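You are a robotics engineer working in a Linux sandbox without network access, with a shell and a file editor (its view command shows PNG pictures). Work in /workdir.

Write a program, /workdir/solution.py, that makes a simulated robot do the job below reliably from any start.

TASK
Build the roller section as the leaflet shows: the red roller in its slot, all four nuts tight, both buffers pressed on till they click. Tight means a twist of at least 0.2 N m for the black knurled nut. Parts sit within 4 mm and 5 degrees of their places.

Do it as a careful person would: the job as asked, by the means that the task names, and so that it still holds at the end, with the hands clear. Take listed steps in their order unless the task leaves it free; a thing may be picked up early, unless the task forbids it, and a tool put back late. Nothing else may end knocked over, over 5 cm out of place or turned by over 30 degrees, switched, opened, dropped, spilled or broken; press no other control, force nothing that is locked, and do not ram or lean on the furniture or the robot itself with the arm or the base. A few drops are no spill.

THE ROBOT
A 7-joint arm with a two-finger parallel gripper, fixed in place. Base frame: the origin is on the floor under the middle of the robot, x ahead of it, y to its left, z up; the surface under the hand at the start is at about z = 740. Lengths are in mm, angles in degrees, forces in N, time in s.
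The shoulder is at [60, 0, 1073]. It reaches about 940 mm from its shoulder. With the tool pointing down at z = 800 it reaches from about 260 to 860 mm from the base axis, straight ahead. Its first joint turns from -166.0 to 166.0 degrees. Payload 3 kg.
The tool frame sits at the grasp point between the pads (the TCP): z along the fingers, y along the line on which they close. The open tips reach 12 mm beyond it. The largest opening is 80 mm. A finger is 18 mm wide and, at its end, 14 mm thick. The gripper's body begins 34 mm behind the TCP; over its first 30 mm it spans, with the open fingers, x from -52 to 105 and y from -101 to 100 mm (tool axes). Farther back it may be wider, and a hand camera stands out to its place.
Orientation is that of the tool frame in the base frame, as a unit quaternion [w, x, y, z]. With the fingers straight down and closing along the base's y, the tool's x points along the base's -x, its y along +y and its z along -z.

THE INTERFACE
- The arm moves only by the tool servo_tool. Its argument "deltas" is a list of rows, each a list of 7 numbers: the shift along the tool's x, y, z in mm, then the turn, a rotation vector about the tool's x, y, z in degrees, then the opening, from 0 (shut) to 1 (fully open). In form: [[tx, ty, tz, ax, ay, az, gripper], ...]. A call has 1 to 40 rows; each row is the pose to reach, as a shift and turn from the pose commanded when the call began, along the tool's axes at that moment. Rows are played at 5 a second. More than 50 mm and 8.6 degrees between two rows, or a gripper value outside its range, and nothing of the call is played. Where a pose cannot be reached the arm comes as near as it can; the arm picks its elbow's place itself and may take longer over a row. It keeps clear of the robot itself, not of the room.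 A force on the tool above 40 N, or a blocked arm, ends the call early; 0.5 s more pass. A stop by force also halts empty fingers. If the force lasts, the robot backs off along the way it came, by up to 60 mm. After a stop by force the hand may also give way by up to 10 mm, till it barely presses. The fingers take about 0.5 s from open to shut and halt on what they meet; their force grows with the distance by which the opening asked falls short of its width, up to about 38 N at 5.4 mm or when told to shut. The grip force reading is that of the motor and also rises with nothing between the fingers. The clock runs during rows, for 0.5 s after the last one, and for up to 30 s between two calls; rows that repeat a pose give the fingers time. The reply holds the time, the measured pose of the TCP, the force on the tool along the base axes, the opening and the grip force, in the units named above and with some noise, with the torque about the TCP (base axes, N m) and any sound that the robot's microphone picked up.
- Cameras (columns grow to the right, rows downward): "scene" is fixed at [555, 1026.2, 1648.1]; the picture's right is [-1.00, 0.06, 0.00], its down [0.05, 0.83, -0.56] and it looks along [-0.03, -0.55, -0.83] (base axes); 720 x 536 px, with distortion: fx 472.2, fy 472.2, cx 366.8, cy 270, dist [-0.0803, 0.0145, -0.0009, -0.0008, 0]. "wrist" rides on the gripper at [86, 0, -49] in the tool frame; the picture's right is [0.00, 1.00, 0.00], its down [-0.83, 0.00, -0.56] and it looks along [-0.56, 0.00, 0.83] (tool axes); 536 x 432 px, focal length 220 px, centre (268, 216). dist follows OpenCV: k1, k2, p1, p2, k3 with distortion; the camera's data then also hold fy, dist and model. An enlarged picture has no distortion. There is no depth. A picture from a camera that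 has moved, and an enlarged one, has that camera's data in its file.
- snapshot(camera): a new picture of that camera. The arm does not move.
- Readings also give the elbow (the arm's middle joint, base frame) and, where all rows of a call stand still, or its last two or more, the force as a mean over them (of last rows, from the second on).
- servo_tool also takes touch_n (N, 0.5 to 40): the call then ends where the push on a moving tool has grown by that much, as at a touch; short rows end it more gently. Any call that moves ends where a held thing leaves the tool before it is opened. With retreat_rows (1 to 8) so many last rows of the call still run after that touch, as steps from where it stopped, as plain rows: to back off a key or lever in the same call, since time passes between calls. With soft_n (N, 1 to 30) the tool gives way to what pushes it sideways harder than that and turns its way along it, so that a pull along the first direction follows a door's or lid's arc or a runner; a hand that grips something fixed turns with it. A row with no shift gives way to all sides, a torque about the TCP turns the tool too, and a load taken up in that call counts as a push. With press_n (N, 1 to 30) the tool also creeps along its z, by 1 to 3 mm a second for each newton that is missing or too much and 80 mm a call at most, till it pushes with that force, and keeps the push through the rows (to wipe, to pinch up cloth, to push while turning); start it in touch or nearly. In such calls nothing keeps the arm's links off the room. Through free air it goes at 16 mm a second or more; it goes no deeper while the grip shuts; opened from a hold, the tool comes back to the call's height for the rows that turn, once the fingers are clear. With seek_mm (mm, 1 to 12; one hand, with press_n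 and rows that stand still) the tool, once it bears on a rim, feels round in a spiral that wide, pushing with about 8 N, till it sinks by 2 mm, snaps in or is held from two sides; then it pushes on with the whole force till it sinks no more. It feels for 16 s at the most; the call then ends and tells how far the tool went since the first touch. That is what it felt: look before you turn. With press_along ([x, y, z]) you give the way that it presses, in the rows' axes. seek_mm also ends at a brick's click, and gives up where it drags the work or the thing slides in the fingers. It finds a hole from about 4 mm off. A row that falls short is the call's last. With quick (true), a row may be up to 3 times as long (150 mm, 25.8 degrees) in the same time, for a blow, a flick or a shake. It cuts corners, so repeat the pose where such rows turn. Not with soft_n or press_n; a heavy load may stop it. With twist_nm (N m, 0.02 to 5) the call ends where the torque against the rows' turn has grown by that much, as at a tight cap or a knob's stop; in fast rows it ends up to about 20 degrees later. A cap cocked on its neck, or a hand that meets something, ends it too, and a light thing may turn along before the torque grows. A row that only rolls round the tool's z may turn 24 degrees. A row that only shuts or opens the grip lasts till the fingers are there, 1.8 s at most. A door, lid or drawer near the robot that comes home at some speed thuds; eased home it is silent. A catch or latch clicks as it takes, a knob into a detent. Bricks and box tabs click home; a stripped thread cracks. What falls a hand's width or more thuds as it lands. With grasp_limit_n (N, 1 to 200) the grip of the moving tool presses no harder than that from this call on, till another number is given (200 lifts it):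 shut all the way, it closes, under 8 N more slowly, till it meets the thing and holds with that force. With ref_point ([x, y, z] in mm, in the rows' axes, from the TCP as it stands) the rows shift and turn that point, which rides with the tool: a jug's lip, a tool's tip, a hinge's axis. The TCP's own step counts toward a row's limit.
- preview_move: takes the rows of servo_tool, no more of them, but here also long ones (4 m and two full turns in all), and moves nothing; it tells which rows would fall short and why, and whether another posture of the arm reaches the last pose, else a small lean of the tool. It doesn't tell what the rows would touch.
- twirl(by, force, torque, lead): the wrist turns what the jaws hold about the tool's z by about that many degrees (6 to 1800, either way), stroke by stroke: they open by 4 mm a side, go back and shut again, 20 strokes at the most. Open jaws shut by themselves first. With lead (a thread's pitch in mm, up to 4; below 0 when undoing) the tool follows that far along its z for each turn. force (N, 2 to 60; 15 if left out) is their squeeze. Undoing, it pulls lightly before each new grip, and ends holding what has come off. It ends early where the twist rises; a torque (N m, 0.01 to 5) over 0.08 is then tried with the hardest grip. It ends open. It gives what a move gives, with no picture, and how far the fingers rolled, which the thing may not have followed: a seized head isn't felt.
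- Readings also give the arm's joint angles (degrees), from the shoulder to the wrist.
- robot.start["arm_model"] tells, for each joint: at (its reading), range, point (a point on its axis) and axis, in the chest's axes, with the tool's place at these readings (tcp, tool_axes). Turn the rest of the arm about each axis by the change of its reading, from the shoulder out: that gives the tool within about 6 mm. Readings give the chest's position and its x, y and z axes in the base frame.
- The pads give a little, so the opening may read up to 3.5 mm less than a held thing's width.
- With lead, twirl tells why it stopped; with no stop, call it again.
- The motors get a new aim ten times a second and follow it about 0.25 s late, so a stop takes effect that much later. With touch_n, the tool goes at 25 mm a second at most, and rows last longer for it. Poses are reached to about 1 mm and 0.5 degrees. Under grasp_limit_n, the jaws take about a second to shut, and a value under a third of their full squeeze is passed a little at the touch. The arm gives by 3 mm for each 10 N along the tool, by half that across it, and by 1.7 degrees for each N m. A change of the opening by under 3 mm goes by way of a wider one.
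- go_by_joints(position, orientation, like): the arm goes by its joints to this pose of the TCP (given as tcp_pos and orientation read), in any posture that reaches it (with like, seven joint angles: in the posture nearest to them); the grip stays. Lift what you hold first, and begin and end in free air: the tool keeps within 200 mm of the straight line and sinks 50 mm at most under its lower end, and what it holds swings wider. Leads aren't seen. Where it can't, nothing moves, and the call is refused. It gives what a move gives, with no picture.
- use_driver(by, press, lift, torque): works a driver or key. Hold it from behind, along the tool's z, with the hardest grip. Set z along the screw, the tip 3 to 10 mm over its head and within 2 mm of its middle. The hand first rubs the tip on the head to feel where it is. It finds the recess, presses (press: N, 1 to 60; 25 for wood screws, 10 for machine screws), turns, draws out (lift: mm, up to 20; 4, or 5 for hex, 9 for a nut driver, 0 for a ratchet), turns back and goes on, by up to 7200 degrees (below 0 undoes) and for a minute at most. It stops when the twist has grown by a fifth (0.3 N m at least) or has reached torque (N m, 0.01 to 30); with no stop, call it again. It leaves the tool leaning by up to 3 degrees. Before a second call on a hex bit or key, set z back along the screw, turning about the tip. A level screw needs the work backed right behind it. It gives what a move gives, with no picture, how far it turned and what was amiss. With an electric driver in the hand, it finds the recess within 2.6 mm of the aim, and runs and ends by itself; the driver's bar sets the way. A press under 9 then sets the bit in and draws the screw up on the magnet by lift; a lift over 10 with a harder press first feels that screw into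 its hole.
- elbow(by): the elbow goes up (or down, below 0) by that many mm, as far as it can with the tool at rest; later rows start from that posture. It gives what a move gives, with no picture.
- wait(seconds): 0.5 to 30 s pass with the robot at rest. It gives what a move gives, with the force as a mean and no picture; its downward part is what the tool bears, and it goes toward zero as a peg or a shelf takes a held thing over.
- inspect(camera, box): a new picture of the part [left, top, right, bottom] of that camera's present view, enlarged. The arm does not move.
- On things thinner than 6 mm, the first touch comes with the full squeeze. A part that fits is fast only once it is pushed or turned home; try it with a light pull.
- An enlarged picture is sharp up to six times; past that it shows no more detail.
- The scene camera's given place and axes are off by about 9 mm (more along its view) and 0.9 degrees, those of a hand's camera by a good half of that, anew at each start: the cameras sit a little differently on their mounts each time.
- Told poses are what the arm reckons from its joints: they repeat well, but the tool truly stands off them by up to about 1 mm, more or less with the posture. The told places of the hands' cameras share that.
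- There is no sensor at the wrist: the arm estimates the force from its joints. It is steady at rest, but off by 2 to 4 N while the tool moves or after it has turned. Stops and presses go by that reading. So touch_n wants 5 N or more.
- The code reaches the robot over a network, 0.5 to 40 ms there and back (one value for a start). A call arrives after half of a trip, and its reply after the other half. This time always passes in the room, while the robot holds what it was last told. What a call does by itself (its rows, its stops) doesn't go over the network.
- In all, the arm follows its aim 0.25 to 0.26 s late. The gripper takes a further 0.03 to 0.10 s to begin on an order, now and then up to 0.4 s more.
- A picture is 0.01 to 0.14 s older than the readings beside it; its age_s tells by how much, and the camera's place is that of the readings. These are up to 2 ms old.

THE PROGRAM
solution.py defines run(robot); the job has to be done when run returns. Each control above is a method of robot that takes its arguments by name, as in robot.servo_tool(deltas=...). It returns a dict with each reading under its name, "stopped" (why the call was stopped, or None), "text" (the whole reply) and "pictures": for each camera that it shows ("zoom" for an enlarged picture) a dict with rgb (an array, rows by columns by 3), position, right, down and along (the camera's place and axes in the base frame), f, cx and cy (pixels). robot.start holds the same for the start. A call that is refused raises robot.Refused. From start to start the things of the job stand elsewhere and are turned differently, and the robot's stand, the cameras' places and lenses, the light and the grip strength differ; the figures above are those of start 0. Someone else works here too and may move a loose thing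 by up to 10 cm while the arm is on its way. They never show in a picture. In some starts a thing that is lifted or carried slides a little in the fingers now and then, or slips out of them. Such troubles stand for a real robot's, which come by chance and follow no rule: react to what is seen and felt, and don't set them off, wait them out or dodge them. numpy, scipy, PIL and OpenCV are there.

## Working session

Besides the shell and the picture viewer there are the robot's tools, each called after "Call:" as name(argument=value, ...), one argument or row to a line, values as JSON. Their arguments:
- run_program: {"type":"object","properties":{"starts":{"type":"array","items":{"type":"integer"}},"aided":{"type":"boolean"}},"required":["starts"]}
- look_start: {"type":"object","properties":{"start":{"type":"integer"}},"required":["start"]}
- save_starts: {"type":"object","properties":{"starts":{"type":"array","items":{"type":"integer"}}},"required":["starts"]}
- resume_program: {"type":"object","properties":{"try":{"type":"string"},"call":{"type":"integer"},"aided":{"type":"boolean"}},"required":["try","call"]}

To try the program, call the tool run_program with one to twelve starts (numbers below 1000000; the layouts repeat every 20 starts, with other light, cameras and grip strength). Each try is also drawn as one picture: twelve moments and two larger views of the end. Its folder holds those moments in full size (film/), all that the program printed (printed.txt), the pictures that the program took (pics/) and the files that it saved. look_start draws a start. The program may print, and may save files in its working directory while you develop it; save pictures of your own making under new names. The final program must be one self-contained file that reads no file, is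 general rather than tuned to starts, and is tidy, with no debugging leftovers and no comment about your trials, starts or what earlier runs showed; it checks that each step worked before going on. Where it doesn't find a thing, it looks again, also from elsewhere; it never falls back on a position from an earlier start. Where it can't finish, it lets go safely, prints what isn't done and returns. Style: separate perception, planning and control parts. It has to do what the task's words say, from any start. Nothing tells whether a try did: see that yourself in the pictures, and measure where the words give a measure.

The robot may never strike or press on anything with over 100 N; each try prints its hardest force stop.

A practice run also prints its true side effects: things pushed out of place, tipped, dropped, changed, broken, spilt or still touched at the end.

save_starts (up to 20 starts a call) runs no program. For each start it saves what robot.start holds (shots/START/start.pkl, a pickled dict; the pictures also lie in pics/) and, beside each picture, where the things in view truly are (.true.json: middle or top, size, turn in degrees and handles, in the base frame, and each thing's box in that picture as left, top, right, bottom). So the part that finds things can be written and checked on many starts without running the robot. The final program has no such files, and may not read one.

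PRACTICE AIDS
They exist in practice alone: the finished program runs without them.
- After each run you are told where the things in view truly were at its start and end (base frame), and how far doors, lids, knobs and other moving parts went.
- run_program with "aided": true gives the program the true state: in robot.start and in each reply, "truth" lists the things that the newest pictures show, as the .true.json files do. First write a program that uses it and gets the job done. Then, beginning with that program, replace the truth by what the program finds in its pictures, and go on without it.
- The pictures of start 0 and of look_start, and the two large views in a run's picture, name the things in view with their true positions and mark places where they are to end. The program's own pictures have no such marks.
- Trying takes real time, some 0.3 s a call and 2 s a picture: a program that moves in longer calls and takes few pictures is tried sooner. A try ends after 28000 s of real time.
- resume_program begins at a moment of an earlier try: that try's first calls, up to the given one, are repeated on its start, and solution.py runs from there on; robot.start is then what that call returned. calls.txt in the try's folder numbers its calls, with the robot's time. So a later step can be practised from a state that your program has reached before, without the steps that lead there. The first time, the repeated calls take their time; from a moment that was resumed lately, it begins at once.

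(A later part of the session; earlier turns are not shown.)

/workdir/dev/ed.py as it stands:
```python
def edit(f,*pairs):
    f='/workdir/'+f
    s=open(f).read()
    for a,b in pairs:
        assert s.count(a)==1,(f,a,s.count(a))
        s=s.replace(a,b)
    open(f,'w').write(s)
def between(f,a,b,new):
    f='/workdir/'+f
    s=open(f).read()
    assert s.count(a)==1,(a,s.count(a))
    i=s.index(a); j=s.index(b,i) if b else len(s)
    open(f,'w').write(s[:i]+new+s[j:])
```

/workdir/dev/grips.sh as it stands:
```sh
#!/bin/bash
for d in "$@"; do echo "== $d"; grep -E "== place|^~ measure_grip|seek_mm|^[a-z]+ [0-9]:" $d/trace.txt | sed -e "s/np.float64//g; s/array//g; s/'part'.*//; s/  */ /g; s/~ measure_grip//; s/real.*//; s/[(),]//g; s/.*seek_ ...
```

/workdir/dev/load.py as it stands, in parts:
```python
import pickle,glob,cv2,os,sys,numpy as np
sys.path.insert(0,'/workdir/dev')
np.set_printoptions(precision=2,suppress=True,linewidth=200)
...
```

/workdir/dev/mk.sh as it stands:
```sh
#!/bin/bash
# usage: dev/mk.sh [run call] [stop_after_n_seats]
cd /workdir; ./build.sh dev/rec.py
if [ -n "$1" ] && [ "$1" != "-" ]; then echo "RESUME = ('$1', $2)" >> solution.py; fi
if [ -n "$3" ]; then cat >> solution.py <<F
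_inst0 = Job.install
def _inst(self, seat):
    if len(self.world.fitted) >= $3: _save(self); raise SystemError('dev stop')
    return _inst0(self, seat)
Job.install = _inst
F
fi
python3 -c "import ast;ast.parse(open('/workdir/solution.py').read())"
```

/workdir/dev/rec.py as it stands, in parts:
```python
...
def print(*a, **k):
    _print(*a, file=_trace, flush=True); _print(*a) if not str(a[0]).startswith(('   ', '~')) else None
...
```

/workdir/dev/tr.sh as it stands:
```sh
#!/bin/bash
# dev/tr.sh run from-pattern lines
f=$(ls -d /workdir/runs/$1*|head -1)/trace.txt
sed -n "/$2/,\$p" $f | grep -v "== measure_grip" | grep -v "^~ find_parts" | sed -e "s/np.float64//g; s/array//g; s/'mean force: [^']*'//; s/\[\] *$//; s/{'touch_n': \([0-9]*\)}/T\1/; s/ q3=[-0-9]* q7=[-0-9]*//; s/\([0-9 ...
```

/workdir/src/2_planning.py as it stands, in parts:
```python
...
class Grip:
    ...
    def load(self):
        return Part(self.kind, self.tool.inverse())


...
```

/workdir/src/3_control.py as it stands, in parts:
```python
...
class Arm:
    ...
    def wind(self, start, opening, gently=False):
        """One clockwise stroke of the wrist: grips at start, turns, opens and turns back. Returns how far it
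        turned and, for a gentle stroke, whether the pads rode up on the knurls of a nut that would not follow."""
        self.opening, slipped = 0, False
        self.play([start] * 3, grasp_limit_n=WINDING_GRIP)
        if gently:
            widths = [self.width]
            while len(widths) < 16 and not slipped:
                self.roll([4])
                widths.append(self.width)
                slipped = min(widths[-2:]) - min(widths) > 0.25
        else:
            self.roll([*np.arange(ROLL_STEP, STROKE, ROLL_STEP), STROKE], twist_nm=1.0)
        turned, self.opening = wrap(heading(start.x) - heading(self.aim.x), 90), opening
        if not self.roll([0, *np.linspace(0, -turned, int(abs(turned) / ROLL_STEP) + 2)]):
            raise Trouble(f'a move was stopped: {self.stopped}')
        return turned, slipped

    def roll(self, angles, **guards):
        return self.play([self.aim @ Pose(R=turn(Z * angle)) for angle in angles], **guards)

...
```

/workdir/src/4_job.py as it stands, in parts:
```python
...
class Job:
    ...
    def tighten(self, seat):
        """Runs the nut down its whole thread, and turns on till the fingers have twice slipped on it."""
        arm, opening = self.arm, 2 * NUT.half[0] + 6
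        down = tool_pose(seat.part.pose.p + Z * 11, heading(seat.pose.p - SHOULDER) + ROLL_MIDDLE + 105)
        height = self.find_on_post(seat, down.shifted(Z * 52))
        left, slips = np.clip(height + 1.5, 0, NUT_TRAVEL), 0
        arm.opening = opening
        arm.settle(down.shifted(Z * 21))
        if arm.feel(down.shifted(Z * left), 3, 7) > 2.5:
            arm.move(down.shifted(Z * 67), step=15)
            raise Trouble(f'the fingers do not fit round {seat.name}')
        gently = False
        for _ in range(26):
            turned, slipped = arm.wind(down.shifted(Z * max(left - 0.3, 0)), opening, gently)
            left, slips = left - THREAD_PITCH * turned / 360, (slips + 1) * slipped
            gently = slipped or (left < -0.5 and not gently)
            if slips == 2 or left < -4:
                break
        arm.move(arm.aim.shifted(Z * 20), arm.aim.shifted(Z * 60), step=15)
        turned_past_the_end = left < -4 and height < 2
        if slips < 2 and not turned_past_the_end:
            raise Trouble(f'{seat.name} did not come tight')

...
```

```bash
cd /workdir && dev/tr.sh 026 "== place buffer 1" 22 210; python3 - <<'EOF'
import pickle
log=pickle.load(open('/workdir/runs/026_start47/log.pkl','rb'))
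s=''
for n,k,r in log:
    d=k.get('deltas',[])
    if k.get('grasp_limit_n')==30: s+=' |%.1f'%r['gripper_width']
    elif len(d)==1: s+=' %.1f'%r['gripper_width']
    elif 'twist_nm' in k: s+='>%.1f%s'%(r['gripper_width'],'*' if r['stopped'] else '')
    elif n=='inspect' and not s.endswith('\n'): s+='\n'
print(s.replace('25.','.').replace('24.','_'))
EOF
```

```text
~ == place buffer 1 real 446
 #333 servo n=11 p=[724.3, 127.7, 886.5] F=[-0.6, 0.6, -1.4] M=0.16 w=23.2 t=978.5 
 #334 servo n=7 T10 p=[724.2, 127.6, 851.9] F=[-1.3, -0.2, 2.3] M=0.05 w=23.2 t=980.8 
 #335 servo n=3 p=[724.2, 127.6, 851.8] F=[-0.8, 0.4, 1.8] M=0.08 w=23.2 t=982.0 
~ measure_grip (([-0.58, 0.28, 16.32]), ([ 0.33, 1.63, -0.1 ]), 'part', ([723.84, 128.32, 835.58]))
 #337 servo n=3 p=[724.3, 127.5, 851.7] F=[-0.3, -0.6, 1.5] M=-0.05 w=23.2 t=983.2 
 #338 servo n=16 T7 p=[724.4, 127.8, 833.7] F=[0.4, 1.4, -0.2] M=0.29 w=23.2 t=987.0 
 #339 servo n=3 {'grasp_limit_n': 200} p=[724.4, 127.8, 833.7] F=[0.2, 0.9, 0.0] M=0.31 w=33.2 t=988.3 
 #340 servo n=10 p=[724.0, 127.5, 893.8] F=[-0.1, -0.4, -2.6] M=0.15 w=33.2 t=990.9 
~ == press_home buffer 1 real 460
 #341 servo n=6 p=[724.1, 127.6, 887.1] F=[0.4, 0.1, -0.8] M=0.15 w=33.2 t=992.7 
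~ locate buffer (([-0.05, -0.15, -3.92]), ([ 0.22, -1.38, 0. ]), (0.99))
 #343 servo n=3 {'grasp_limit_n': 200} p=[724.1, 127.6, 887.1] F=[0.5, -0.4, -1.6] M=0.19 w=0.0 t=994.1 
 #344 servo n=10 T7 p=[723.3, 127.7, 853.9] F=[-0.1, 0.4, 1.0] M=-0.07 w=0.0 t=996.6 
 #345 servo n=14 T12 p=[723.9, 127.9, 842.4] F=[-3.1, 0.8, 7.8] M=-0.08 w=0.0 t=1000.0 ['heard: snap']
 #346 servo n=6 p=[723.6, 127.2, 882.6] F=[-0.4, -0.1, -2.3] M=-0.1 w=0.0 t=1001.7 
 #347 servo n=3 {'grasp_limit_n': 200} p=[723.6, 127.2, 882.7] F=[0.0, 0.0, -2.3] M=-0.1 w=40.0 t=1003.1 
~ locate buffer (([ 0.08, -0.15, -0.7 ]), ([ 0.24, -1.52, -0. ]), (1.0))
~ state 617
~ == fetch buffer 2 real 467
~ plan_pick tool [697.82 306.08 783.71] yaw/lean ((284.96), ([-0., -0., 0.])) open 40.0 w 24 (0.1s)
 #349 servo n=9 p=[778.0, 306.1, 883.5] F=[-0.3, -1.1, -0.2] M=0.15 w=80.0 t=1005.7 

 |.4>.1 |.4>.4 |_8>_8 |.4>.4 |_8>_8 |.4>.4 |.4>.1 |.4>.4 |.1>.1 |.1>.1 |.4>.4 |.1>.1 |.7>.4 |_8>.1 |.7 .4 .1 .1 .4 .7 |.4 .1 _8 _8 .1 .4
 |.4>.4 |.1>_8 |.1>.1 |.4>.1 |.1>.1 |.4>.4 |_8>_8 |.4>.4 |.1>_8 |.4>.4 |.1>.1 |.1>_8 |.4>_8 |.4>.4 |.1 _8 _8 .1 .4 |.1 _8 _8 .1 .4
 |.4>.4 |.1>.1 |.1>.1 |.4>.4 |_8>_8 |.4>.4 |.1>_8 |.4>.4 |.4>.1 |.1>_8 |.4>.4 |.1>.1 |.7>.4 |.1>.4 |_8 _8 _8 .1 .4 |_8 _8 _8 .1 .4
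 |.1>.1 |.4>.4 |.1>.1 |.4>.4 |.1>_8 |.4>.4 |.1>.1 |.1>.1 |.4>.4 |.1>.1 |.7>.4 |.1>_8 |.4>.4 |_8>.1 |.7 .4 .1 .1 .4 .4 |.4 .1 _8 _8 .1 .4
```

```bash
cd /workdir && python3 - <<'EOF'
import sys; sys.path.insert(0,'/workdir/dev')
from ed import *
edit('src/3_control.py',("while len(widths) < 16 and not slipped:\n                self.roll([4])","while len(widths) < 20 and not slipped:\n                self.roll([3])"))
edit('src/4_job.py',("till the fingers have twice slipped on it","till the fingers have slipped on it three times"),("if slips == 2 or left < -4:","if slips == 3 or left < -4:"),("if slips < 2 and not","if slips < 3 and not"),("for _ in range(26):","for _ in range(30):"))
EOF
dev/mk.sh
```

```text
1739 solution.py
```

Call:
run_program(
  starts=[44,49,53,55,56,58,59,60,62,63,65,67],
)

```text
start 44: the program ran to its end; ended at 1273 s after 777 calls; force stops 0; side effects: section buffer on the floor; picture: runs/027_start44/film.png
truly, at the start (base frame, mm): grey drum roller middle [695.0, 90.0, 770.0], turned 135.0 degrees; grey drum roller middle [599.0, 186.0, 770.0], turned 135.0 degrees; grey drum roller middle [827.0, 170.0, 770.0], turned 135.0 degrees; red brake roller middle [647.0, 138.0, 770.0], turned 135.0 degrees; grey drum roller middle [779.0, 218.0, 770.0], turned 135.0 degrees; blue keeper bar middle [417.0, 445.0, 758.0], turned 132.0 degrees; blue keeper bar middle [361.0, 390.0, 758.0], turned 132.0 degrees; black knurled nut middle [383.0, 671.0, 753.0], turned 135.0 degrees; black knurled nut middle [341.0, 695.0, 753.0], turned 124.0 degrees; yellow end buffer middle [321.0, 748.0, 768.0], turned 138.0 degrees; black knurled nut middle [355.0, 623.0, 753.0], turned 135.0 degrees; black knurled nut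 middle [301.0, 668.0, 753.0], turned 135.0 degrees; yellow end buffer middle [273.0, 717.0, 768.0], turned 136.0 degrees; leaflet middle [340.0, 220.0, 873.0], turned 135.0 degrees
truly, at the end (base frame, mm): grey drum roller middle [469.0, 529.0, 782.0], turned 135.0 degrees; grey drum roller middle [560.0, 439.0, 782.0], turned 135.0 degrees; grey drum roller middle [605.0, 394.0, 782.0], turned 135.0 degrees; red brake roller middle [514.0, 485.0, 782.0], turned 135.0 degrees; grey drum roller middle [650.0, 348.0, 782.0], turned 135.0 degrees; blue keeper bar middle [591.0, 471.0, 790.0], turned 135.0 degrees; blue keeper bar middle [527.0, 407.0, 790.0], turned 135.0 degrees; black knurled nut middle [722.0, 339.0, 800.0], turned 95.0 degrees; black knurled nut middle [459.0, 602.0, 800.0], turned 106.0 degrees; black knurled nut middle [658.0, 275.0, 800.0], turned 117.0 degrees; black knurled nut middle [395.0, 538.0, 800.0], turned 116.0 degrees; yellow end buffer middle [422.0, 602.0, 810.0], turned 136.0 degrees; leaflet middle [340.0, 220.0, 873.0], turned 135.0 degrees
nut 1: the nut is not where it was
buffer 1: a move was stopped: stopped in row 8: the held thing left the tool; the commanded pose is now the measured one
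buffer 2: no loose buffer is in sight
buffer 2: no loose buffer is in sight
buffer 2: no loose buffer is in sight
buffer 2: no loose buffer is in sight
buffer 2: no loose buffer is in sight
buffer 2: no loose buffer is in sight
buffer 2: no loose buffer is in sight
buffer 2: no loose buffer is in sight
Stopped: buffer 2 could not be fitted. Not done: buffer 2.
real time 1225.1235554218292

start 49: the program ran to its end; ended at 1042 s after 714 calls; force stops 0; side effects: none; picture: runs/027_start49/film.png
truly, at the start (base frame, mm): grey drum roller middle [695.0, 90.0, 770.0], turned 135.0 degrees; grey drum roller middle [599.0, 186.0, 770.0], turned 135.0 degrees; grey drum roller middle [827.0, 170.0, 770.0], turned 135.0 degrees; red brake roller middle [647.0, 138.0, 770.0], turned 135.0 degrees; grey drum roller middle [779.0, 218.0, 770.0], turned 135.0 degrees; blue keeper bar middle [435.0, 417.0, 758.0], turned 133.0 degrees; blue keeper bar middle [401.0, 382.0, 758.0], turned 136.0 degrees; black knurled nut middle [375.0, 657.0, 753.0], turned 131.0 degrees; black knurled nut middle [337.0, 695.0, 753.0], turned 143.0 degrees; yellow end buffer middle [286.0, 753.0, 768.0], turned 142.0 degrees; black knurled nut middle [340.0, 612.0, 753.0], turned 129.0 degrees; black knurled nut middle [301.0, 668.0, 753.0], turned 135.0 degrees; yellow end buffer middle [275.0, 700.0, 768.0], turned 139.0 degrees; leaflet middle [340.0, 220.0, 873.0], turned 135.0 degrees
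truly, at the end (base frame, mm): grey drum roller middle [469.0, 530.0, 782.0], turned 135.0 degrees; grey drum roller middle [559.0, 439.0, 782.0], turned 135.0 degrees; grey drum roller middle [605.0, 393.0, 782.0], turned 135.0 degrees; red brake roller middle [514.0, 485.0, 782.0], turned 135.0 degrees; grey drum roller middle [650.0, 349.0, 782.0], turned 135.0 degrees; blue keeper bar middle [527.0, 407.0, 790.0], turned 135.0 degrees; blue keeper bar middle [591.0, 471.0, 790.0], turned 135.0 degrees; black knurled nut middle [459.0, 602.0, 800.0], turned 108.0 degrees; black knurled nut middle [722.0, 339.0, 800.0], turned 119.0 degrees; yellow end buffer middle [422.0, 602.0, 810.0], turned 142.0 degrees; black knurled nut middle [395.0, 538.0, 800.0], turned 119.0 degrees; black knurled nut middle [658.0, 275.0, 800.0], turned 108.0 degrees; yellow end buffer middle [395.0, 576.0, 810.0], turned 95.0 degrees; leaflet middle [340.0, 220.0, 873.0], turned 135.0 degrees
bar 1: the keeper bar keeps shifting in the fingers
The roller section is built.
real time 1011.5817716121674

start 53: the program ran to its end; ended at 1097 s after 724 calls; force stops 0; side effects: none; picture: runs/027_start53/film.png
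truly, at the start (base frame, mm): grey drum roller middle [695.0, 90.0, 770.0], turned 135.0 degrees; grey drum roller middle [599.0, 186.0, 770.0], turned 135.0 degrees; grey drum roller middle [827.0, 170.0, 770.0], turned 135.0 degrees; red brake roller middle [647.0, 138.0, 770.0], turned 135.0 degrees; grey drum roller middle [779.0, 218.0, 770.0], turned 135.0 degrees; blue keeper bar middle [421.0, 411.0, 758.0], turned 137.0 degrees; blue keeper bar middle [346.0, 378.0, 748.0], turned 132.0 degrees; black knurled nut middle [380.0, 654.0, 753.0], turned 131.0 degrees; black knurled nut middle [342.0, 693.0, 753.0], turned 122.0 degrees; yellow end buffer middle [303.0, 748.0, 768.0], turned 125.0 degrees; black knurled nut middle [340.0, 629.0, 753.0], turned 135.0 degrees; black knurled nut middle [284.0, 672.0, 753.0], turned 135.0 degrees; yellow end buffer middle [246.0, 713.0, 768.0], turned 136.0 degrees; leaflet middle [323.0, 230.0, 873.0], turned 135.0 degrees
truly, at the end (base frame, mm): grey drum roller middle [469.0, 530.0, 782.0], turned 135.0 degrees; grey drum roller middle [560.0, 439.0, 782.0], turned 135.0 degrees; grey drum roller middle [605.0, 394.0, 782.0], turned 135.0 degrees; red brake roller middle [514.0, 484.0, 782.0], turned 135.0 degrees; grey drum roller middle [650.0, 348.0, 782.0], turned 135.0 degrees; blue keeper bar middle [591.0, 471.0, 790.0], turned 135.0 degrees; blue keeper bar middle [527.0, 406.0, 790.0], turned 135.0 degrees; black knurled nut middle [459.0, 602.0, 800.0], turned 111.0 degrees; black knurled nut middle [722.0, 339.0, 800.0], turned 102.0 degrees; yellow end buffer middle [422.0, 602.0, 810.0], turned 126.0 degrees; black knurled nut middle [658.0, 275.0, 800.0], turned 113.0 degrees; black knurled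 nut middle [395.0, 538.0, 800.0], turned 113.0 degrees; yellow end buffer middle [395.0, 576.0, 810.0], turned -179.0 degrees; leaflet middle [323.0, 230.0, 873.0], turned 135.0 degrees
The roller section is built.
real time 1057.3361773490906

start 55: the program ran to its end; ended at 1109 s after 715 calls; force stops 0; side effects: none; picture: runs/027_start55/film.png
truly, at the start (base frame, mm): grey drum roller middle [695.0, 90.0, 770.0], turned 135.0 degrees; grey drum roller middle [599.0, 186.0, 770.0], turned 135.0 degrees; grey drum roller middle [827.0, 170.0, 770.0], turned 135.0 degrees; red brake roller middle [647.0, 138.0, 770.0], turned 135.0 degrees; grey drum roller middle [779.0, 218.0, 770.0], turned 135.0 degrees; blue keeper bar middle [428.0, 411.0, 758.0], turned 138.0 degrees; blue keeper bar middle [378.0, 368.0, 753.0], turned 140.0 degrees; black knurled nut middle [369.0, 664.0, 753.0], turned 130.0 degrees; black knurled nut middle [343.0, 710.0, 753.0], turned 142.0 degrees; yellow end buffer middle [305.0, 748.0, 768.0], turned 160.0 degrees; black knurled nut middle [340.0, 629.0, 753.0], turned 135.0 degrees; black knurled nut middle [301.0, 668.0, 753.0], turned 135.0 degrees; yellow end buffer middle [278.0, 706.0, 768.0], turned 139.0 degrees; leaflet middle [370.0, 178.0, 873.0], turned 134.0 degrees
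truly, at the end (base frame, mm): grey drum roller middle [469.0, 530.0, 782.0], turned 135.0 degrees; grey drum roller middle [560.0, 439.0, 782.0], turned 135.0 degrees; grey drum roller middle [650.0, 349.0, 782.0], turned 135.0 degrees; red brake roller middle [515.0, 484.0, 782.0], turned 135.0 degrees; grey drum roller middle [605.0, 394.0, 782.0], turned 135.0 degrees; blue keeper bar middle [591.0, 471.0, 790.0], turned 135.0 degrees; blue keeper bar middle [527.0, 406.0, 790.0], turned 135.0 degrees; black knurled nut middle [459.0, 602.0, 800.0], turned 112.0 degrees; black knurled nut middle [722.0, 339.0, 800.0], turned 124.0 degrees; yellow end buffer middle [422.0, 602.0, 810.0], turned 160.0 degrees; black knurled nut middle [658.0, 275.0, 800.0], turned 116.0 degrees; black knurled nut middle [395.0, 538.0, 800.0], turned 117.0 degrees; yellow end buffer middle [395.0, 576.0, 810.0], turned -176.0 degrees; leaflet middle [370.0, 178.0, 873.0], turned 134.0 degrees
The roller section is built.
real time 1095.0810742378235

start 56: the program ran to its end; ended at 1106 s after 724 calls; force stops 0; side effects: none; picture: runs/027_start56/film.png
truly, at the start (base frame, mm): grey drum roller middle [695.0, 90.0, 770.0], turned 135.0 degrees; grey drum roller middle [599.0, 186.0, 770.0], turned 135.0 degrees; grey drum roller middle [827.0, 170.0, 770.0], turned 135.0 degrees; red brake roller middle [647.0, 138.0, 770.0], turned 135.0 degrees; grey drum roller middle [779.0, 218.0, 770.0], turned 135.0 degrees; blue keeper bar middle [420.0, 415.0, 758.0], turned 132.0 degrees; blue keeper bar middle [376.0, 354.0, 748.0], turned 136.0 degrees; black knurled nut middle [381.0, 670.0, 753.0], turned 141.0 degrees; black knurled nut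 middle [333.0, 724.0, 753.0], turned 118.0 degrees; yellow end buffer middle [283.0, 750.0, 768.0], turned 137.0 degrees; black knurled nut middle [340.0, 629.0, 753.0], turned 135.0 degrees; black knurled nut middle [315.0, 674.0, 753.0], turned 139.0 degrees; yellow end buffer middle [261.0, 690.0, 768.0], turned 135.0 degrees; leaflet middle [340.0, 220.0, 873.0], turned 135.0 degrees
truly, at the end (base frame, mm): grey drum roller middle [469.0, 529.0, 782.0], turned 135.0 degrees; grey drum roller middle [559.0, 439.0, 782.0], turned 135.0 degrees; grey drum roller middle [650.0, 349.0, 782.0], turned 135.0 degrees; red brake roller middle [514.0, 484.0, 782.0], turned 135.0 degrees; grey drum roller middle [605.0, 394.0, 782.0], turned 135.0 degrees; blue keeper bar middle [591.0, 471.0, 790.0], turned 135.0 degrees; blue keeper bar middle [526.0, 406.0, 790.0], turned 135.0 degrees; black knurled nut middle [459.0, 602.0, 800.0], turned 120.0 degrees; black knurled nut middle [722.0, 339.0, 800.0], turned 97.0 degrees; yellow end buffer middle [422.0, 602.0, 810.0], turned 137.0 degrees; black knurled nut middle [395.0, 538.0, 800.0], turned 113.0 degrees; black knurled nut middle [658.0, 275.0, 800.0], turned 118.0 degrees; yellow end buffer middle [395.0, 576.0, 810.0], turned 90.0 degrees; leaflet middle [340.0, 220.0, 873.0], turned 135.0 degrees
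The roller section is built.
real time 1064.2367639541626

start 58: the program ran to its end; ended at 1175 s after 772 calls; force stops 0; side effects: none; picture: runs/027_start58/film.png
truly, at the start (base frame, mm): grey drum roller middle [695.0, 90.0, 770.0], turned 135.0 degrees; grey drum roller middle [599.0, 186.0, 770.0], turned 135.0 degrees; grey drum roller middle [827.0, 170.0, 770.0], turned 135.0 degrees; red brake roller middle [647.0, 138.0, 770.0], turned 135.0 degrees; grey drum roller middle [779.0, 218.0, 770.0], turned 135.0 degrees; blue keeper bar middle [399.0, 431.0, 758.0], turned 134.0 degrees; blue keeper bar middle [357.0, 383.0, 752.0], turned 138.0 degrees; black knurled nut middle [376.0, 653.0, 753.0], turned 132.0 degrees; black knurled nut middle [345.0, 685.0, 753.0], turned 129.0 degrees; yellow end buffer middle [289.0, 746.0, 768.0], turned 134.0 degrees; black knurled nut middle [340.0, 629.0, 753.0], turned 135.0 degrees; black knurled nut middle [301.0, 668.0, 753.0], turned 135.0 degrees; yellow end buffer middle [260.0, 692.0, 768.0], turned 142.0 degrees; leaflet middle [351.0, 201.0, 873.0], turned 135.0 degrees
truly, at the end (base frame, mm): grey drum roller middle [469.0, 530.0, 782.0], turned 135.0 degrees; grey drum roller middle [560.0, 439.0, 782.0], turned 135.0 degrees; grey drum roller middle [605.0, 394.0, 782.0], turned -45.0 degrees; red brake roller middle [515.0, 484.0, 782.0], turned 135.0 degrees; grey drum roller middle [650.0, 349.0, 782.0], turned 135.0 degrees; blue keeper bar middle [591.0, 471.0, 790.0], turned 135.0 degrees; blue keeper bar middle [526.0, 406.0, 790.0], turned 135.0 degrees; black knurled nut middle [459.0, 602.0, 800.0], turned 110.0 degrees; black knurled nut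 middle [722.0, 339.0, 800.0], turned 109.0 degrees; yellow end buffer middle [421.0, 602.0, 810.0], turned 134.0 degrees; black knurled nut middle [395.0, 538.0, 800.0], turned 113.0 degrees; black knurled nut middle [658.0, 275.0, 800.0], turned 114.0 degrees; yellow end buffer middle [395.0, 576.0, 810.0], turned -173.0 degrees; leaflet middle [351.0, 201.0, 873.0], turned 135.0 degrees
roller 2: a move was stopped: stopped in row 6: the held thing left the tool; the commanded pose is now the measured one
roller 4: a move was stopped: stopped in row 10: the held thing left the tool; the commanded pose is now the measured one
The roller section is built.
real time 1135.1134524345398

start 59: the program ran to its end; ended at 1288 s after 893 calls; force stops 1, the hardest at 40 N; side effects: none; picture: runs/027_start59/film.png
truly, at the start (base frame, mm): grey drum roller middle [695.0, 90.0, 770.0], turned 135.0 degrees; grey drum roller middle [599.0, 186.0, 770.0], turned 135.0 degrees; grey drum roller middle [827.0, 170.0, 770.0], turned 135.0 degrees; red brake roller middle [647.0, 138.0, 770.0], turned 135.0 degrees; grey drum roller middle [779.0, 218.0, 770.0], turned 135.0 degrees; blue keeper bar middle [419.0, 408.0, 758.0], turned 135.0 degrees; blue keeper bar middle [393.0, 341.0, 744.0], turned 134.0 degrees; black knurled nut middle [397.0, 679.0, 753.0], turned 135.0 degrees; black knurled nut middle [356.0, 701.0, 753.0], turned 138.0 degrees; yellow end buffer middle [302.0, 770.0, 768.0], turned 140.0 degrees; black knurled nut middle [351.0, 642.0, 753.0], turned 127.0 degrees; black knurled nut middle [317.0, 675.0, 753.0], turned 133.0 degrees; yellow end buffer middle [279.0, 727.0, 768.0], turned 131.0 degrees; leaflet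 middle [340.0, 220.0, 873.0], turned 135.0 degrees
truly, at the end (base frame, mm): grey drum roller middle [469.0, 530.0, 782.0], turned 135.0 degrees; grey drum roller middle [559.0, 439.0, 782.0], turned 135.0 degrees; grey drum roller middle [605.0, 394.0, 782.0], turned 135.0 degrees; red brake roller middle [514.0, 484.0, 782.0], turned 135.0 degrees; grey drum roller middle [650.0, 349.0, 782.0], turned 135.0 degrees; blue keeper bar middle [591.0, 471.0, 790.0], turned 135.0 degrees; blue keeper bar middle [527.0, 406.0, 790.0], turned 135.0 degrees; black knurled nut middle [722.0, 339.0, 800.0], turned 105.0 degrees; black knurled nut middle [459.0, 602.0, 800.0], turned 112.0 degrees; yellow end buffer middle [421.0, 602.0, 810.0], turned 140.0 degrees; black knurled nut middle [658.0, 275.0, 800.0], turned 104.0 degrees; black knurled nut middle [395.0, 538.0, 800.0], turned 116.0 degrees; yellow end buffer middle [395.0, 576.0, 810.0], turned 177.0 degrees; leaflet middle [340.0, 220.0, 873.0], turned 135.0 degrees
roller 1: the grey roller is not where it was
The roller section is built.
real time 1244.1152110099792

start 60: the program ran to its end; ended at 1141 s after 736 calls; force stops 0; side effects: none; picture: runs/027_start60/film.png
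truly, at the start (base frame, mm): grey drum roller middle [695.0, 90.0, 770.0], turned 135.0 degrees; grey drum roller middle [599.0, 186.0, 770.0], turned 135.0 degrees; grey drum roller middle [827.0, 170.0, 770.0], turned 135.0 degrees; red brake roller middle [647.0, 138.0, 770.0], turned 135.0 degrees; grey drum roller middle [779.0, 218.0, 770.0], turned 135.0 degrees; blue keeper bar middle [430.0, 416.0, 758.0], turned 135.0 degrees; blue keeper bar middle [386.0, 376.0, 758.0], turned 132.0 degrees; black knurled nut middle [383.0, 671.0, 753.0], turned 135.0 degrees; black knurled nut middle [343.0, 711.0, 753.0], turned 135.0 degrees; yellow end buffer middle [286.0, 739.0, 768.0], turned 131.0 degrees; black knurled nut middle [343.0, 612.0, 753.0], turned 138.0 degrees; black knurled nut middle [313.0, 652.0, 753.0], turned 143.0 degrees; yellow end buffer middle [260.0, 706.0, 768.0], turned 130.0 degrees; leaflet middle [296.0, 268.0, 873.0], turned 135.0 degrees
truly, at the end (base frame, mm): grey drum roller middle [559.0, 439.0, 782.0], turned 135.0 degrees; grey drum roller middle [469.0, 530.0, 782.0], turned 135.0 degrees; grey drum roller middle [650.0, 349.0, 782.0], turned 135.0 degrees; red brake roller middle [515.0, 484.0, 782.0], turned 135.0 degrees; grey drum roller middle [604.0, 394.0, 782.0], turned 135.0 degrees; blue keeper bar middle [591.0, 471.0, 790.0], turned 135.0 degrees; blue keeper bar middle [527.0, 406.0, 790.0], turned 135.0 degrees; black knurled nut middle [459.0, 602.0, 800.0], turned 109.0 degrees; black knurled nut middle [722.0, 339.0, 800.0], turned 112.0 degrees; yellow end buffer middle [421.0, 602.0, 810.0], turned 131.0 degrees; black knurled nut middle [395.0, 538.0, 800.0], turned 130.0 degrees; black knurled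 nut middle [658.0, 275.0, 800.0], turned 118.0 degrees; yellow end buffer middle [395.0, 576.0, 810.0], turned 85.0 degrees; leaflet middle [296.0, 268.0, 873.0], turned 135.0 degrees
roller 1: a move was stopped: stopped in row 12: the held thing left the tool; the commanded pose is now the measured one
nut 1: a move was stopped: stopped in row 7: the held thing left the tool; the commanded pose is now the measured one
The roller section is built.
real time 1088.3883118629456

start 62: the program ran to its end; ended at 1051 s after 708 calls; force stops 0; side effects: none; picture: runs/027_start62/film.png
truly, at the start (base frame, mm): grey drum roller middle [695.0, 90.0, 770.0], turned 135.0 degrees; grey drum roller middle [599.0, 186.0, 770.0], turned 135.0 degrees; grey drum roller middle [827.0, 170.0, 770.0], turned 135.0 degrees; red brake roller middle [647.0, 138.0, 770.0], turned 135.0 degrees; grey drum roller middle [779.0, 218.0, 770.0], turned 135.0 degrees; blue keeper bar middle [427.0, 415.0, 758.0], turned 130.0 degrees; blue keeper bar middle [393.0, 379.0, 758.0], turned 135.0 degrees; black knurled nut middle [381.0, 650.0, 753.0], turned 132.0 degrees; black knurled nut middle [355.0, 690.0, 753.0], turned 141.0 degrees; yellow end buffer middle [304.0, 748.0, 768.0], turned 134.0 degrees; black knurled nut middle [340.0, 629.0, 753.0], turned 135.0 degrees; black knurled nut middle [301.0, 668.0, 753.0], turned 135.0 degrees; yellow end buffer middle [253.0, 695.0, 768.0], turned 133.0 degrees; leaflet middle [333.0, 219.0, 873.0], turned 133.0 degrees
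truly, at the end (base frame, mm): grey drum roller middle [560.0, 439.0, 782.0], turned 135.0 degrees; grey drum roller middle [469.0, 530.0, 782.0], turned 135.0 degrees; grey drum roller middle [650.0, 348.0, 782.0], turned 135.0 degrees; red brake roller middle [514.0, 484.0, 782.0], turned 135.0 degrees; grey drum roller middle [605.0, 394.0, 782.0], turned 135.0 degrees; blue keeper bar middle [591.0, 471.0, 790.0], turned 135.0 degrees; blue keeper bar middle [526.0, 407.0, 790.0], turned 135.0 degrees; black knurled nut middle [459.0, 602.0, 800.0], turned 108.0 degrees; black knurled nut middle [722.0, 339.0, 800.0], turned 117.0 degrees; yellow end buffer middle [422.0, 602.0, 810.0], turned 134.0 degrees; black knurled nut middle [658.0, 275.0, 800.0], turned 110.0 degrees; black knurled nut middle [395.0, 538.0, 800.0], turned 110.0 degrees; yellow end buffer middle [395.0, 576.0, 810.0], turned 176.0 degrees; leaflet middle [333.0, 219.0, 873.0], turned 133.0 degrees
The roller section is built.
real time 1017.0473248958588

start 63: the program ran to its end; ended at 14 s after 9 calls; force stops 0; side effects: none; picture: runs/027_start63/film.png
truly, at the start (base frame, mm): grey drum roller middle [695.0, 90.0, 770.0], turned 135.0 degrees; grey drum roller middle [599.0, 186.0, 770.0], turned 135.0 degrees; grey drum roller middle [827.0, 170.0, 770.0], turned 135.0 degrees; red brake roller middle [647.0, 138.0, 770.0], turned 135.0 degrees; grey drum roller middle [779.0, 218.0, 770.0], turned 135.0 degrees; blue keeper bar middle [436.0, 429.0, 758.0], turned 135.0 degrees; blue keeper bar middle [387.0, 369.0, 758.0], turned 135.0 degrees; black knurled nut middle [383.0, 671.0, 753.0], turned 135.0 degrees; black knurled nut middle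 [359.0, 709.0, 753.0], turned 135.0 degrees; yellow end buffer middle [320.0, 747.0, 768.0], turned 132.0 degrees; black knurled nut middle [337.0, 612.0, 753.0], turned 137.0 degrees; black knurled nut middle [294.0, 684.0, 753.0], turned 136.0 degrees; yellow end buffer middle [273.0, 730.0, 768.0], turned 131.0 degrees; leaflet middle [297.0, 271.0, 873.0], turned 134.0 degrees
truly, at the end (base frame, mm): grey drum roller middle [695.0, 90.0, 770.0], turned 135.0 degrees; grey drum roller middle [599.0, 186.0, 770.0], turned 135.0 degrees; grey drum roller middle [827.0, 170.0, 770.0], turned 135.0 degrees; red brake roller middle [647.0, 138.0, 770.0], turned 135.0 degrees; grey drum roller middle [779.0, 218.0, 770.0], turned 135.0 degrees; blue keeper bar middle [436.0, 429.0, 758.0], turned 135.0 degrees; blue keeper bar middle [387.0, 369.0, 758.0], turned 135.0 degrees; black knurled nut middle [383.0, 671.0, 753.0], turned 135.0 degrees; black knurled nut middle [359.0, 709.0, 753.0], turned 135.0 degrees; yellow end buffer middle [320.0, 747.0, 768.0], turned 132.0 degrees; black knurled nut middle [337.0, 612.0, 753.0], turned 137.0 degrees; black knurled nut middle [294.0, 684.0, 753.0], turned 136.0 degrees; yellow end buffer middle [273.0, 730.0, 768.0], turned 131.0 degrees; leaflet middle [297.0, 271.0, 873.0], turned 134.0 degrees
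looking round: a move fell short
Stopped: a move fell short. Not done: everything.
real time 15.684375047683716

start 65: the program ran to its end; ended at 1081 s after 730 calls; force stops 0; side effects: none; picture: runs/027_start65/film.png
truly, at the start (base frame, mm): grey drum roller middle [695.0, 90.0, 770.0], turned 135.0 degrees; grey drum roller middle [599.0, 186.0, 770.0], turned 135.0 degrees; grey drum roller middle [827.0, 170.0, 770.0], turned 135.0 degrees; red brake roller middle [647.0, 138.0, 770.0], turned 135.0 degrees; grey drum roller middle [779.0, 218.0, 770.0], turned 135.0 degrees; blue keeper bar middle [436.0, 417.0, 758.0], turned 138.0 degrees; blue keeper bar middle [393.0, 373.0, 758.0], turned 135.0 degrees; black knurled nut middle [383.0, 671.0, 753.0], turned 135.0 degrees; black knurled nut middle [337.0, 727.0, 753.0], turned 131.0 degrees; yellow end buffer middle [289.0, 743.0, 768.0], turned 131.0 degrees; black knurled nut middle [340.0, 629.0, 753.0], turned 135.0 degrees; black knurled nut middle [301.0, 668.0, 753.0], turned 135.0 degrees; yellow end buffer middle [274.0, 700.0, 768.0], turned 139.0 degrees; leaflet middle [340.0, 220.0, 873.0], turned 135.0 degrees
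truly, at the end (base frame, mm): grey drum roller middle [469.0, 529.0, 782.0], turned 135.0 degrees; grey drum roller middle [559.0, 439.0, 782.0], turned 135.0 degrees; grey drum roller middle [605.0, 394.0, 782.0], turned 135.0 degrees; red brake roller middle [514.0, 484.0, 782.0], turned 135.0 degrees; grey drum roller middle [650.0, 349.0, 782.0], turned 135.0 degrees; blue keeper bar middle [591.0, 471.0, 790.0], turned 135.0 degrees; blue keeper bar middle [526.0, 406.0, 790.0], turned 135.0 degrees; black knurled nut middle [459.0, 602.0, 800.0], turned 110.0 degrees; black knurled nut middle [722.0, 339.0, 800.0], turned 108.0 degrees; yellow end buffer middle [422.0, 602.0, 810.0], turned 127.0 degrees; black knurled nut middle [395.0, 538.0, 800.0], turned 111.0 degrees; black knurled nut middle [658.0, 275.0, 800.0], turned 112.0 degrees; yellow end buffer middle [395.0, 576.0, 810.0], turned 93.0 degrees; leaflet middle [340.0, 220.0, 873.0], turned 135.0 degrees
The roller section is built.
real time 1069.6139965057373

start 67: the program ran to its end; ended at 1069 s after 691 calls; force stops 0; side effects: none; picture: runs/027_start67/film.png
truly, at the start (base frame, mm): grey drum roller middle [555.0, -428.0, 770.0], turned 90.0 degrees; grey drum roller middle [555.0, -292.0, 770.0], turned 90.0 degrees; grey drum roller middle [705.0, -464.0, 770.0], turned 90.0 degrees; red brake roller middle [555.0, -360.0, 770.0], turned 90.0 degrees; grey drum roller middle [705.0, -396.0, 770.0], turned 90.0 degrees; blue keeper bar middle [589.0, -9.0, 758.0], turned 90.0 degrees; blue keeper bar middle [513.0, 21.0, 744.0], turned 91.0 degrees; black knurled nut middle [728.0, 214.0, 753.0], turned 95.0 degrees; black knurled nut middle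 [745.0, 260.0, 753.0], turned 90.0 degrees; yellow end buffer middle [759.0, 325.0, 768.0], turned 90.0 degrees; black knurled nut middle [685.0, 204.0, 753.0], turned 90.0 degrees; black knurled nut middle [685.0, 260.0, 753.0], turned 90.0 degrees; yellow end buffer middle [698.0, 306.0, 768.0], turned 112.0 degrees; leaflet middle [388.0, -67.0, 873.0], turned 90.0 degrees
truly, at the end (base frame, mm): grey drum roller middle [706.0, 43.0, 782.0], turned 90.0 degrees; grey drum roller middle [706.0, -85.0, 782.0], turned 90.0 degrees; grey drum roller middle [706.0, -149.0, 782.0], turned 90.0 degrees; red brake roller middle [706.0, -21.0, 782.0], turned 90.0 degrees; grey drum roller middle [706.0, -213.0, 782.0], turned 90.0 degrees; blue keeper bar middle [751.0, -85.0, 790.0], turned 90.0 degrees; blue keeper bar middle [659.0, -84.0, 790.0], turned 90.0 degrees; black knurled nut middle [750.0, 101.0, 800.0], turned 75.0 degrees; black knurled nut middle [750.0, -271.0, 800.0], turned 71.0 degrees; yellow end buffer middle [724.0, 128.0, 810.0], turned 90.0 degrees; black knurled nut middle [660.0, 101.0, 800.0], turned 70.0 degrees; black knurled nut middle [660.0, -271.0, 800.0], turned 70.0 degrees; yellow end buffer middle [686.0, 128.0, 810.0], turned 67.0 degrees; leaflet middle [388.0, -67.0, 873.0], turned 90.0 degrees
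The roller section is built.
real time 1019.8572661876678
```

```bash
cd /workdir && cut -c1-330 runs/027_start63/trace.txt; for s in 44 58 60; do grep -B4 "left the tool.*\]" runs/027_start$s/trace.txt | sed -e "s/ F=.* w=/ w=/; s/q3=[-0-9]* q7=[-0-9]*//; s/; the comm.*//; s/'mean force[^']*'//" | cut -c1-170;  done; grep -h "heard" runs/027_start{44,58,60}/trace.txt | grep -v snap | cut -c1-200
```

```text
   #1 servo n=2  p=[54.8, 391.9, 1110.3] F=[-0.9, -0.4, 1.2] M=-0.16 w=80.0 q3=17 q7=82 t=0.9 
   #3 servo n=23  p=[197.5, 90.8, 1087.0] F=[0.4, 3.0, -0.5] M=-0.15 w=80.0 q3=-27 q7=-41 t=5.8 ["out of reach, approached as far as the arm can: row 17 (row 17: the arm would meet the robot's body; short by 18.0 mm and 6.0 degrees)"]
looking round: a move fell short
   #4 servo n=2  p=[197.4, 90.9, 1109.8] F=[0.8, 3.2, -0.7] M=-0.2 w=80.0 q3=-24 q7=-44 t=6.8 
   #6 servo n=8  p=[244.7, -4.3, 1079.7] F=[1.3, 3.2, -0.3] M=-0.13 w=80.0 q3=-22 q7=-128 t=11.2 
   #7 elbow n=0 {'by': 35.658678502146586} p=[244.5, -3.9, 1079.7] F=[1.2, 3.6, 0.4] M=-0.35 w=80.0 q3=-7 q7=-147 t=12.5 
   #9 servo n=15  p=[169.0, -64.4, 1079.6] F=[0.9, 3.8, -0.3] M=-0.23 w=80.0 q3=-10 q7=-132 t=14.3 ["out of reach, approached as far as the arm can: row 6 (row 6: the arm would meet the robot's body; short by 5.0 mm and 2.0 degrees)"]
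Stopped: a move fell short. Not done: everything.
real time 15.684375047683716
   #671 servo n=3 {'grasp_limit_n': 200} p=[322.4, 746.5, 785.5] w=22.5  t=1040.6 []
   #672 servo n=6  p=[322.5, 746.5, 810.4] w=22.5  t=1042.3 
   #673 servo n=6  p=[322.7, 746.7, 870.3] w=22.5  t=1044.1 
~ == place buffer 1 real 1026
   #674 servo n=10  p=[401.4, 634.6, 886.4] w=0.0  t=1046.3 ['heard: thud', 'stopped in row 8: the held thing left the tool
~ last look [-0.04 -0.05 -0.06]
   #59 servo n=9 {'touch_n': 7} p=[826.7, 171.2, 789.0] w=80.1  t=91.7 
   #60 servo n=3 {'grasp_limit_n': 200} p=[826.7, 170.8, 789.0] w=72.9  t=93.1 []
   #61 servo n=6  p=[826.7, 170.8, 813.9] w=72.9  t=94.8 
   #62 servo n=6  p=[826.9, 171.0, 873.8] w=0.0  t=97.0 ['stopped in row 6: the held thing left the tool
--
   #122 servo n=3 {'grasp_limit_n': 200} p=[647.1, 138.4, 789.7] w=72.9  t=197.3 []
   #123 servo n=6  p=[647.0, 138.2, 814.9] w=72.9  t=199.1 
   #124 servo n=7  p=[647.2, 137.8, 875.0] w=72.9  t=201.0 
~ == place roller 4 real 192
   #125 servo n=17  p=[568.2, 340.5, 875.4] w=0.0  t=203.6 ['stopped in row 10: the held thing left the tool
   #38 servo n=3 {'grasp_limit_n': 200} p=[826.8, 171.0, 789.2] w=72.9  t=59.3 []
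   #39 servo n=6  p=[826.6, 170.9, 814.5] w=72.9  t=61.0 
   #40 servo n=7  p=[826.3, 171.2, 874.7] w=72.9  t=62.9 
~ == place roller 1 real 70
   #41 servo n=13  p=[650.8, 346.7, 874.8] w=0.0  t=65.9 ['stopped in row 12: the held thing left the tool
--
~ last look [-0.35  0.4  -1.11]
   #302 servo n=10 {'touch_n': 7} p=[382.4, 672.0, 765.7] w=33.3  t=442.4 
   #303 servo n=3 {'grasp_limit_n': 200} p=[382.4, 671.9, 765.6] w=25.2  t=443.9 []
   #304 servo n=6  p=[382.7, 671.8, 791.1] w=25.2  t=445.6 
   #305 servo n=7  p=[382.6, 671.8, 848.5] w=0.0  t=447.4 ['stopped in row 7: the held thing left the tool
   #674 servo n=10  p=[401.4, 634.6, 886.4] F=[0.9, -0.4, 1.2] M=-0.19 w=0.0 q3=14 q7=-76 t=1046.3 ['heard: thud', 'stopped in row 8: the held thing left the tool; the commanded pose is now the measur
   #676 servo n=18  p=[565.6, 445.6, 1080.0] F=[-0.7, 1.0, -0.1] M=-0.07 w=0.0 q3=16 q7=-151 t=1051.6 ['heard: thud, thud, thud']
```

View /workdir/runs/027_start63/pics/001_scene.png

```text
The path /workdir/runs/027_start63/pics/001_scene.png does not exist. Please provide a valid path.
```

```bash
cd /workdir && ls runs/027_start63/pics | head; python3 - <<'EOF'
import cv2,glob,numpy as np
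a=cv2.imread(sorted(glob.glob('runs/027_start63/pics/*scene.png'))[1]); b=cv2.imread(sorted(glob.glob('runs/020_start24/pics/*scene.png'))[1])
cv2.imwrite('/tmp/a.png',np.hstack([a,b]))
EOF
```

```text
000_scene.json
000_scene.png
000_wrist.json
000_wrist.png
002_scene.json
002_scene.png
006_scene.json
006_scene.png
010_wrist.json
010_wrist.png
```

View /tmp/a.png

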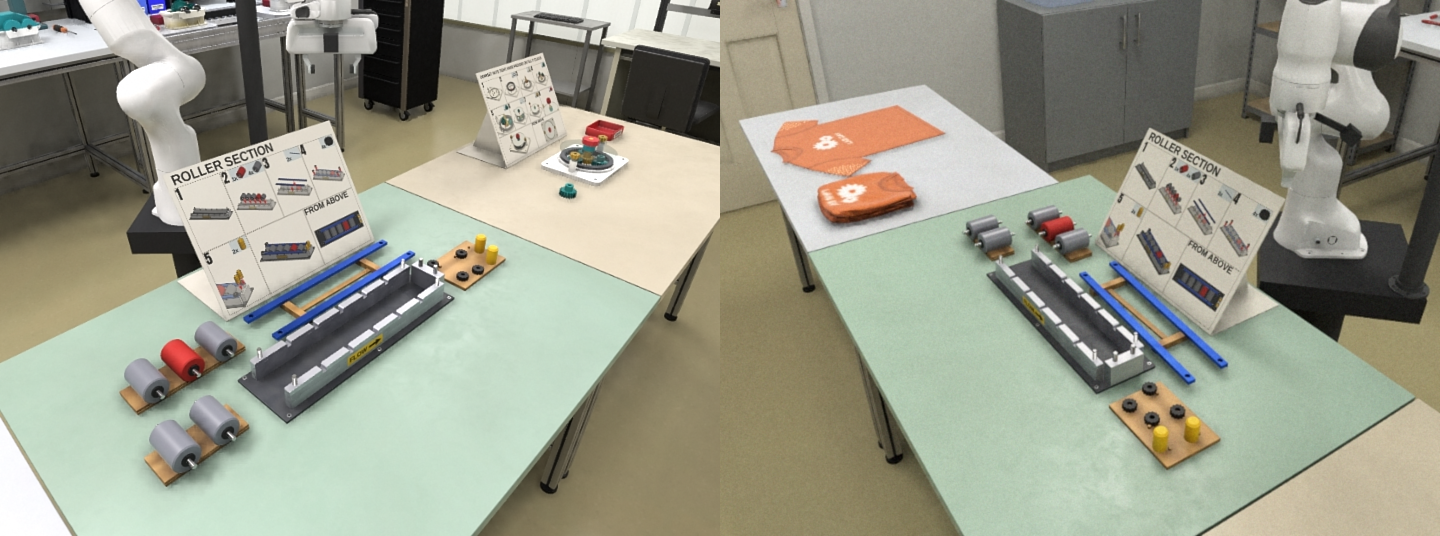

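Call:
save_starts(
  starts=[63,24,1000,1001,1002,1003,1004,1005,1006,1007,1008,1009,1010,1011,1012,1013,1014,1015,1016,1017],
)

```text
shots/63: start.pkl, pics/000_scene.true.json, pics/000_wrist.true.json
shots/24: start.pkl, pics/000_scene.true.json, pics/000_wrist.true.json
shots/1000: start.pkl, pics/000_scene.true.json, pics/000_wrist.true.json
shots/1001: start.pkl, pics/000_scene.true.json, pics/000_wrist.true.json
shots/1002: start.pkl, pics/000_scene.true.json, pics/000_wrist.true.json
shots/1003: start.pkl, pics/000_scene.true.json, pics/000_wrist.true.json
shots/1004: start.pkl, pics/000_scene.true.json, pics/000_wrist.true.json
shots/1005: start.pkl, pics/000_scene.true.json, pics/000_wrist.true.json
shots/1006: start.pkl, pics/000_scene.true.json, pics/000_wrist.true.json
shots/1007: start.pkl, pics/000_scene.true.json, pics/000_wrist.true.json
shots/1008: start.pkl, pics/000_scene.true.json, pics/000_wrist.true.json
shots/1009: start.pkl, pics/000_scene.true.json, pics/000_wrist.true.json
shots/1010: start.pkl, pics/000_scene.true.json, pics/000_wrist.true.json
shots/1011: start.pkl, pics/000_scene.true.json, pics/000_wrist.true.json
shots/1012: start.pkl, pics/000_scene.true.json, pics/000_wrist.true.json
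shots/1013: start.pkl, pics/000_scene.true.json, pics/000_wrist.true.json
shots/1014: start.pkl, pics/000_scene.true.json, pics/000_wrist.true.json
shots/1015: start.pkl, pics/000_scene.true.json, pics/000_wrist.true.json
shots/1016: start.pkl, pics/000_scene.true.json, pics/000_wrist.true.json
shots/1017: start.pkl, pics/000_scene.true.json, pics/000_wrist.true.json
```

Call:
save_starts(
  starts=[1018,1019,1020,1021,1022,1023,1024,1025,1026,1027,1028,1029,1030,1031,1032,1033,1034,1035,1036,1037],
)

```text
shots/1018: start.pkl, pics/000_scene.true.json, pics/000_wrist.true.json
shots/1019: start.pkl, pics/000_scene.true.json, pics/000_wrist.true.json
shots/1020: start.pkl, pics/000_scene.true.json, pics/000_wrist.true.json
shots/1021: start.pkl, pics/000_scene.true.json, pics/000_wrist.true.json
shots/1022: start.pkl, pics/000_scene.true.json, pics/000_wrist.true.json
shots/1023: start.pkl, pics/000_scene.true.json, pics/000_wrist.true.json
shots/1024: start.pkl, pics/000_scene.true.json, pics/000_wrist.true.json
shots/1025: start.pkl, pics/000_scene.true.json, pics/000_wrist.true.json
shots/1026: start.pkl, pics/000_scene.true.json, pics/000_wrist.true.json
shots/1027: start.pkl, pics/000_scene.true.json, pics/000_wrist.true.json
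shots/1028: start.pkl, pics/000_scene.true.json, pics/000_wrist.true.json
shots/1029: start.pkl, pics/000_scene.true.json, pics/000_wrist.true.json
shots/1030: start.pkl, pics/000_scene.true.json, pics/000_wrist.true.json
shots/1031: start.pkl, pics/000_scene.true.json, pics/000_wrist.true.json
shots/1032: start.pkl, pics/000_scene.true.json, pics/000_wrist.true.json
shots/1033: start.pkl, pics/000_scene.true.json, pics/000_wrist.true.json
shots/1034: start.pkl, pics/000_scene.true.json, pics/000_wrist.true.json
shots/1035: start.pkl, pics/000_scene.true.json, pics/000_wrist.true.json
shots/1036: start.pkl, pics/000_scene.true.json, pics/000_wrist.true.json
shots/1037: start.pkl, pics/000_scene.true.json, pics/000_wrist.true.json
```

Call:
save_starts(
  starts=[1038,1039,1040,1041,1042,1043,1044,1045,1046,1047,1048,1049,1050,1051,1052,1053,1054,1055,1056,1057],
)

```text
shots/1038: start.pkl, pics/000_scene.true.json, pics/000_wrist.true.json
shots/1039: start.pkl, pics/000_scene.true.json, pics/000_wrist.true.json
shots/1040: start.pkl, pics/000_scene.true.json, pics/000_wrist.true.json
shots/1041: start.pkl, pics/000_scene.true.json, pics/000_wrist.true.json
shots/1042: start.pkl, pics/000_scene.true.json, pics/000_wrist.true.json
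shots/1043: start.pkl, pics/000_scene.true.json, pics/000_wrist.true.json
shots/1044: start.pkl, pics/000_scene.true.json, pics/000_wrist.true.json
shots/1045: start.pkl, pics/000_scene.true.json, pics/000_wrist.true.json
shots/1046: start.pkl, pics/000_scene.true.json, pics/000_wrist.true.json
shots/1047: start.pkl, pics/000_scene.true.json, pics/000_wrist.true.json
shots/1048: start.pkl, pics/000_scene.true.json, pics/000_wrist.true.json
shots/1049: start.pkl, pics/000_scene.true.json, pics/000_wrist.true.json
shots/1050: start.pkl, pics/000_scene.true.json, pics/000_wrist.true.json
shots/1051: start.pkl, pics/000_scene.true.json, pics/000_wrist.true.json
shots/1052: start.pkl, pics/000_scene.true.json, pics/000_wrist.true.json
shots/1053: start.pkl, pics/000_scene.true.json, pics/000_wrist.true.json
shots/1054: start.pkl, pics/000_scene.true.json, pics/000_wrist.true.json
shots/1055: start.pkl, pics/000_scene.true.json, pics/000_wrist.true.json
shots/1056: start.pkl, pics/000_scene.true.json, pics/000_wrist.true.json
shots/1057: start.pkl, pics/000_scene.true.json, pics/000_wrist.true.json
```

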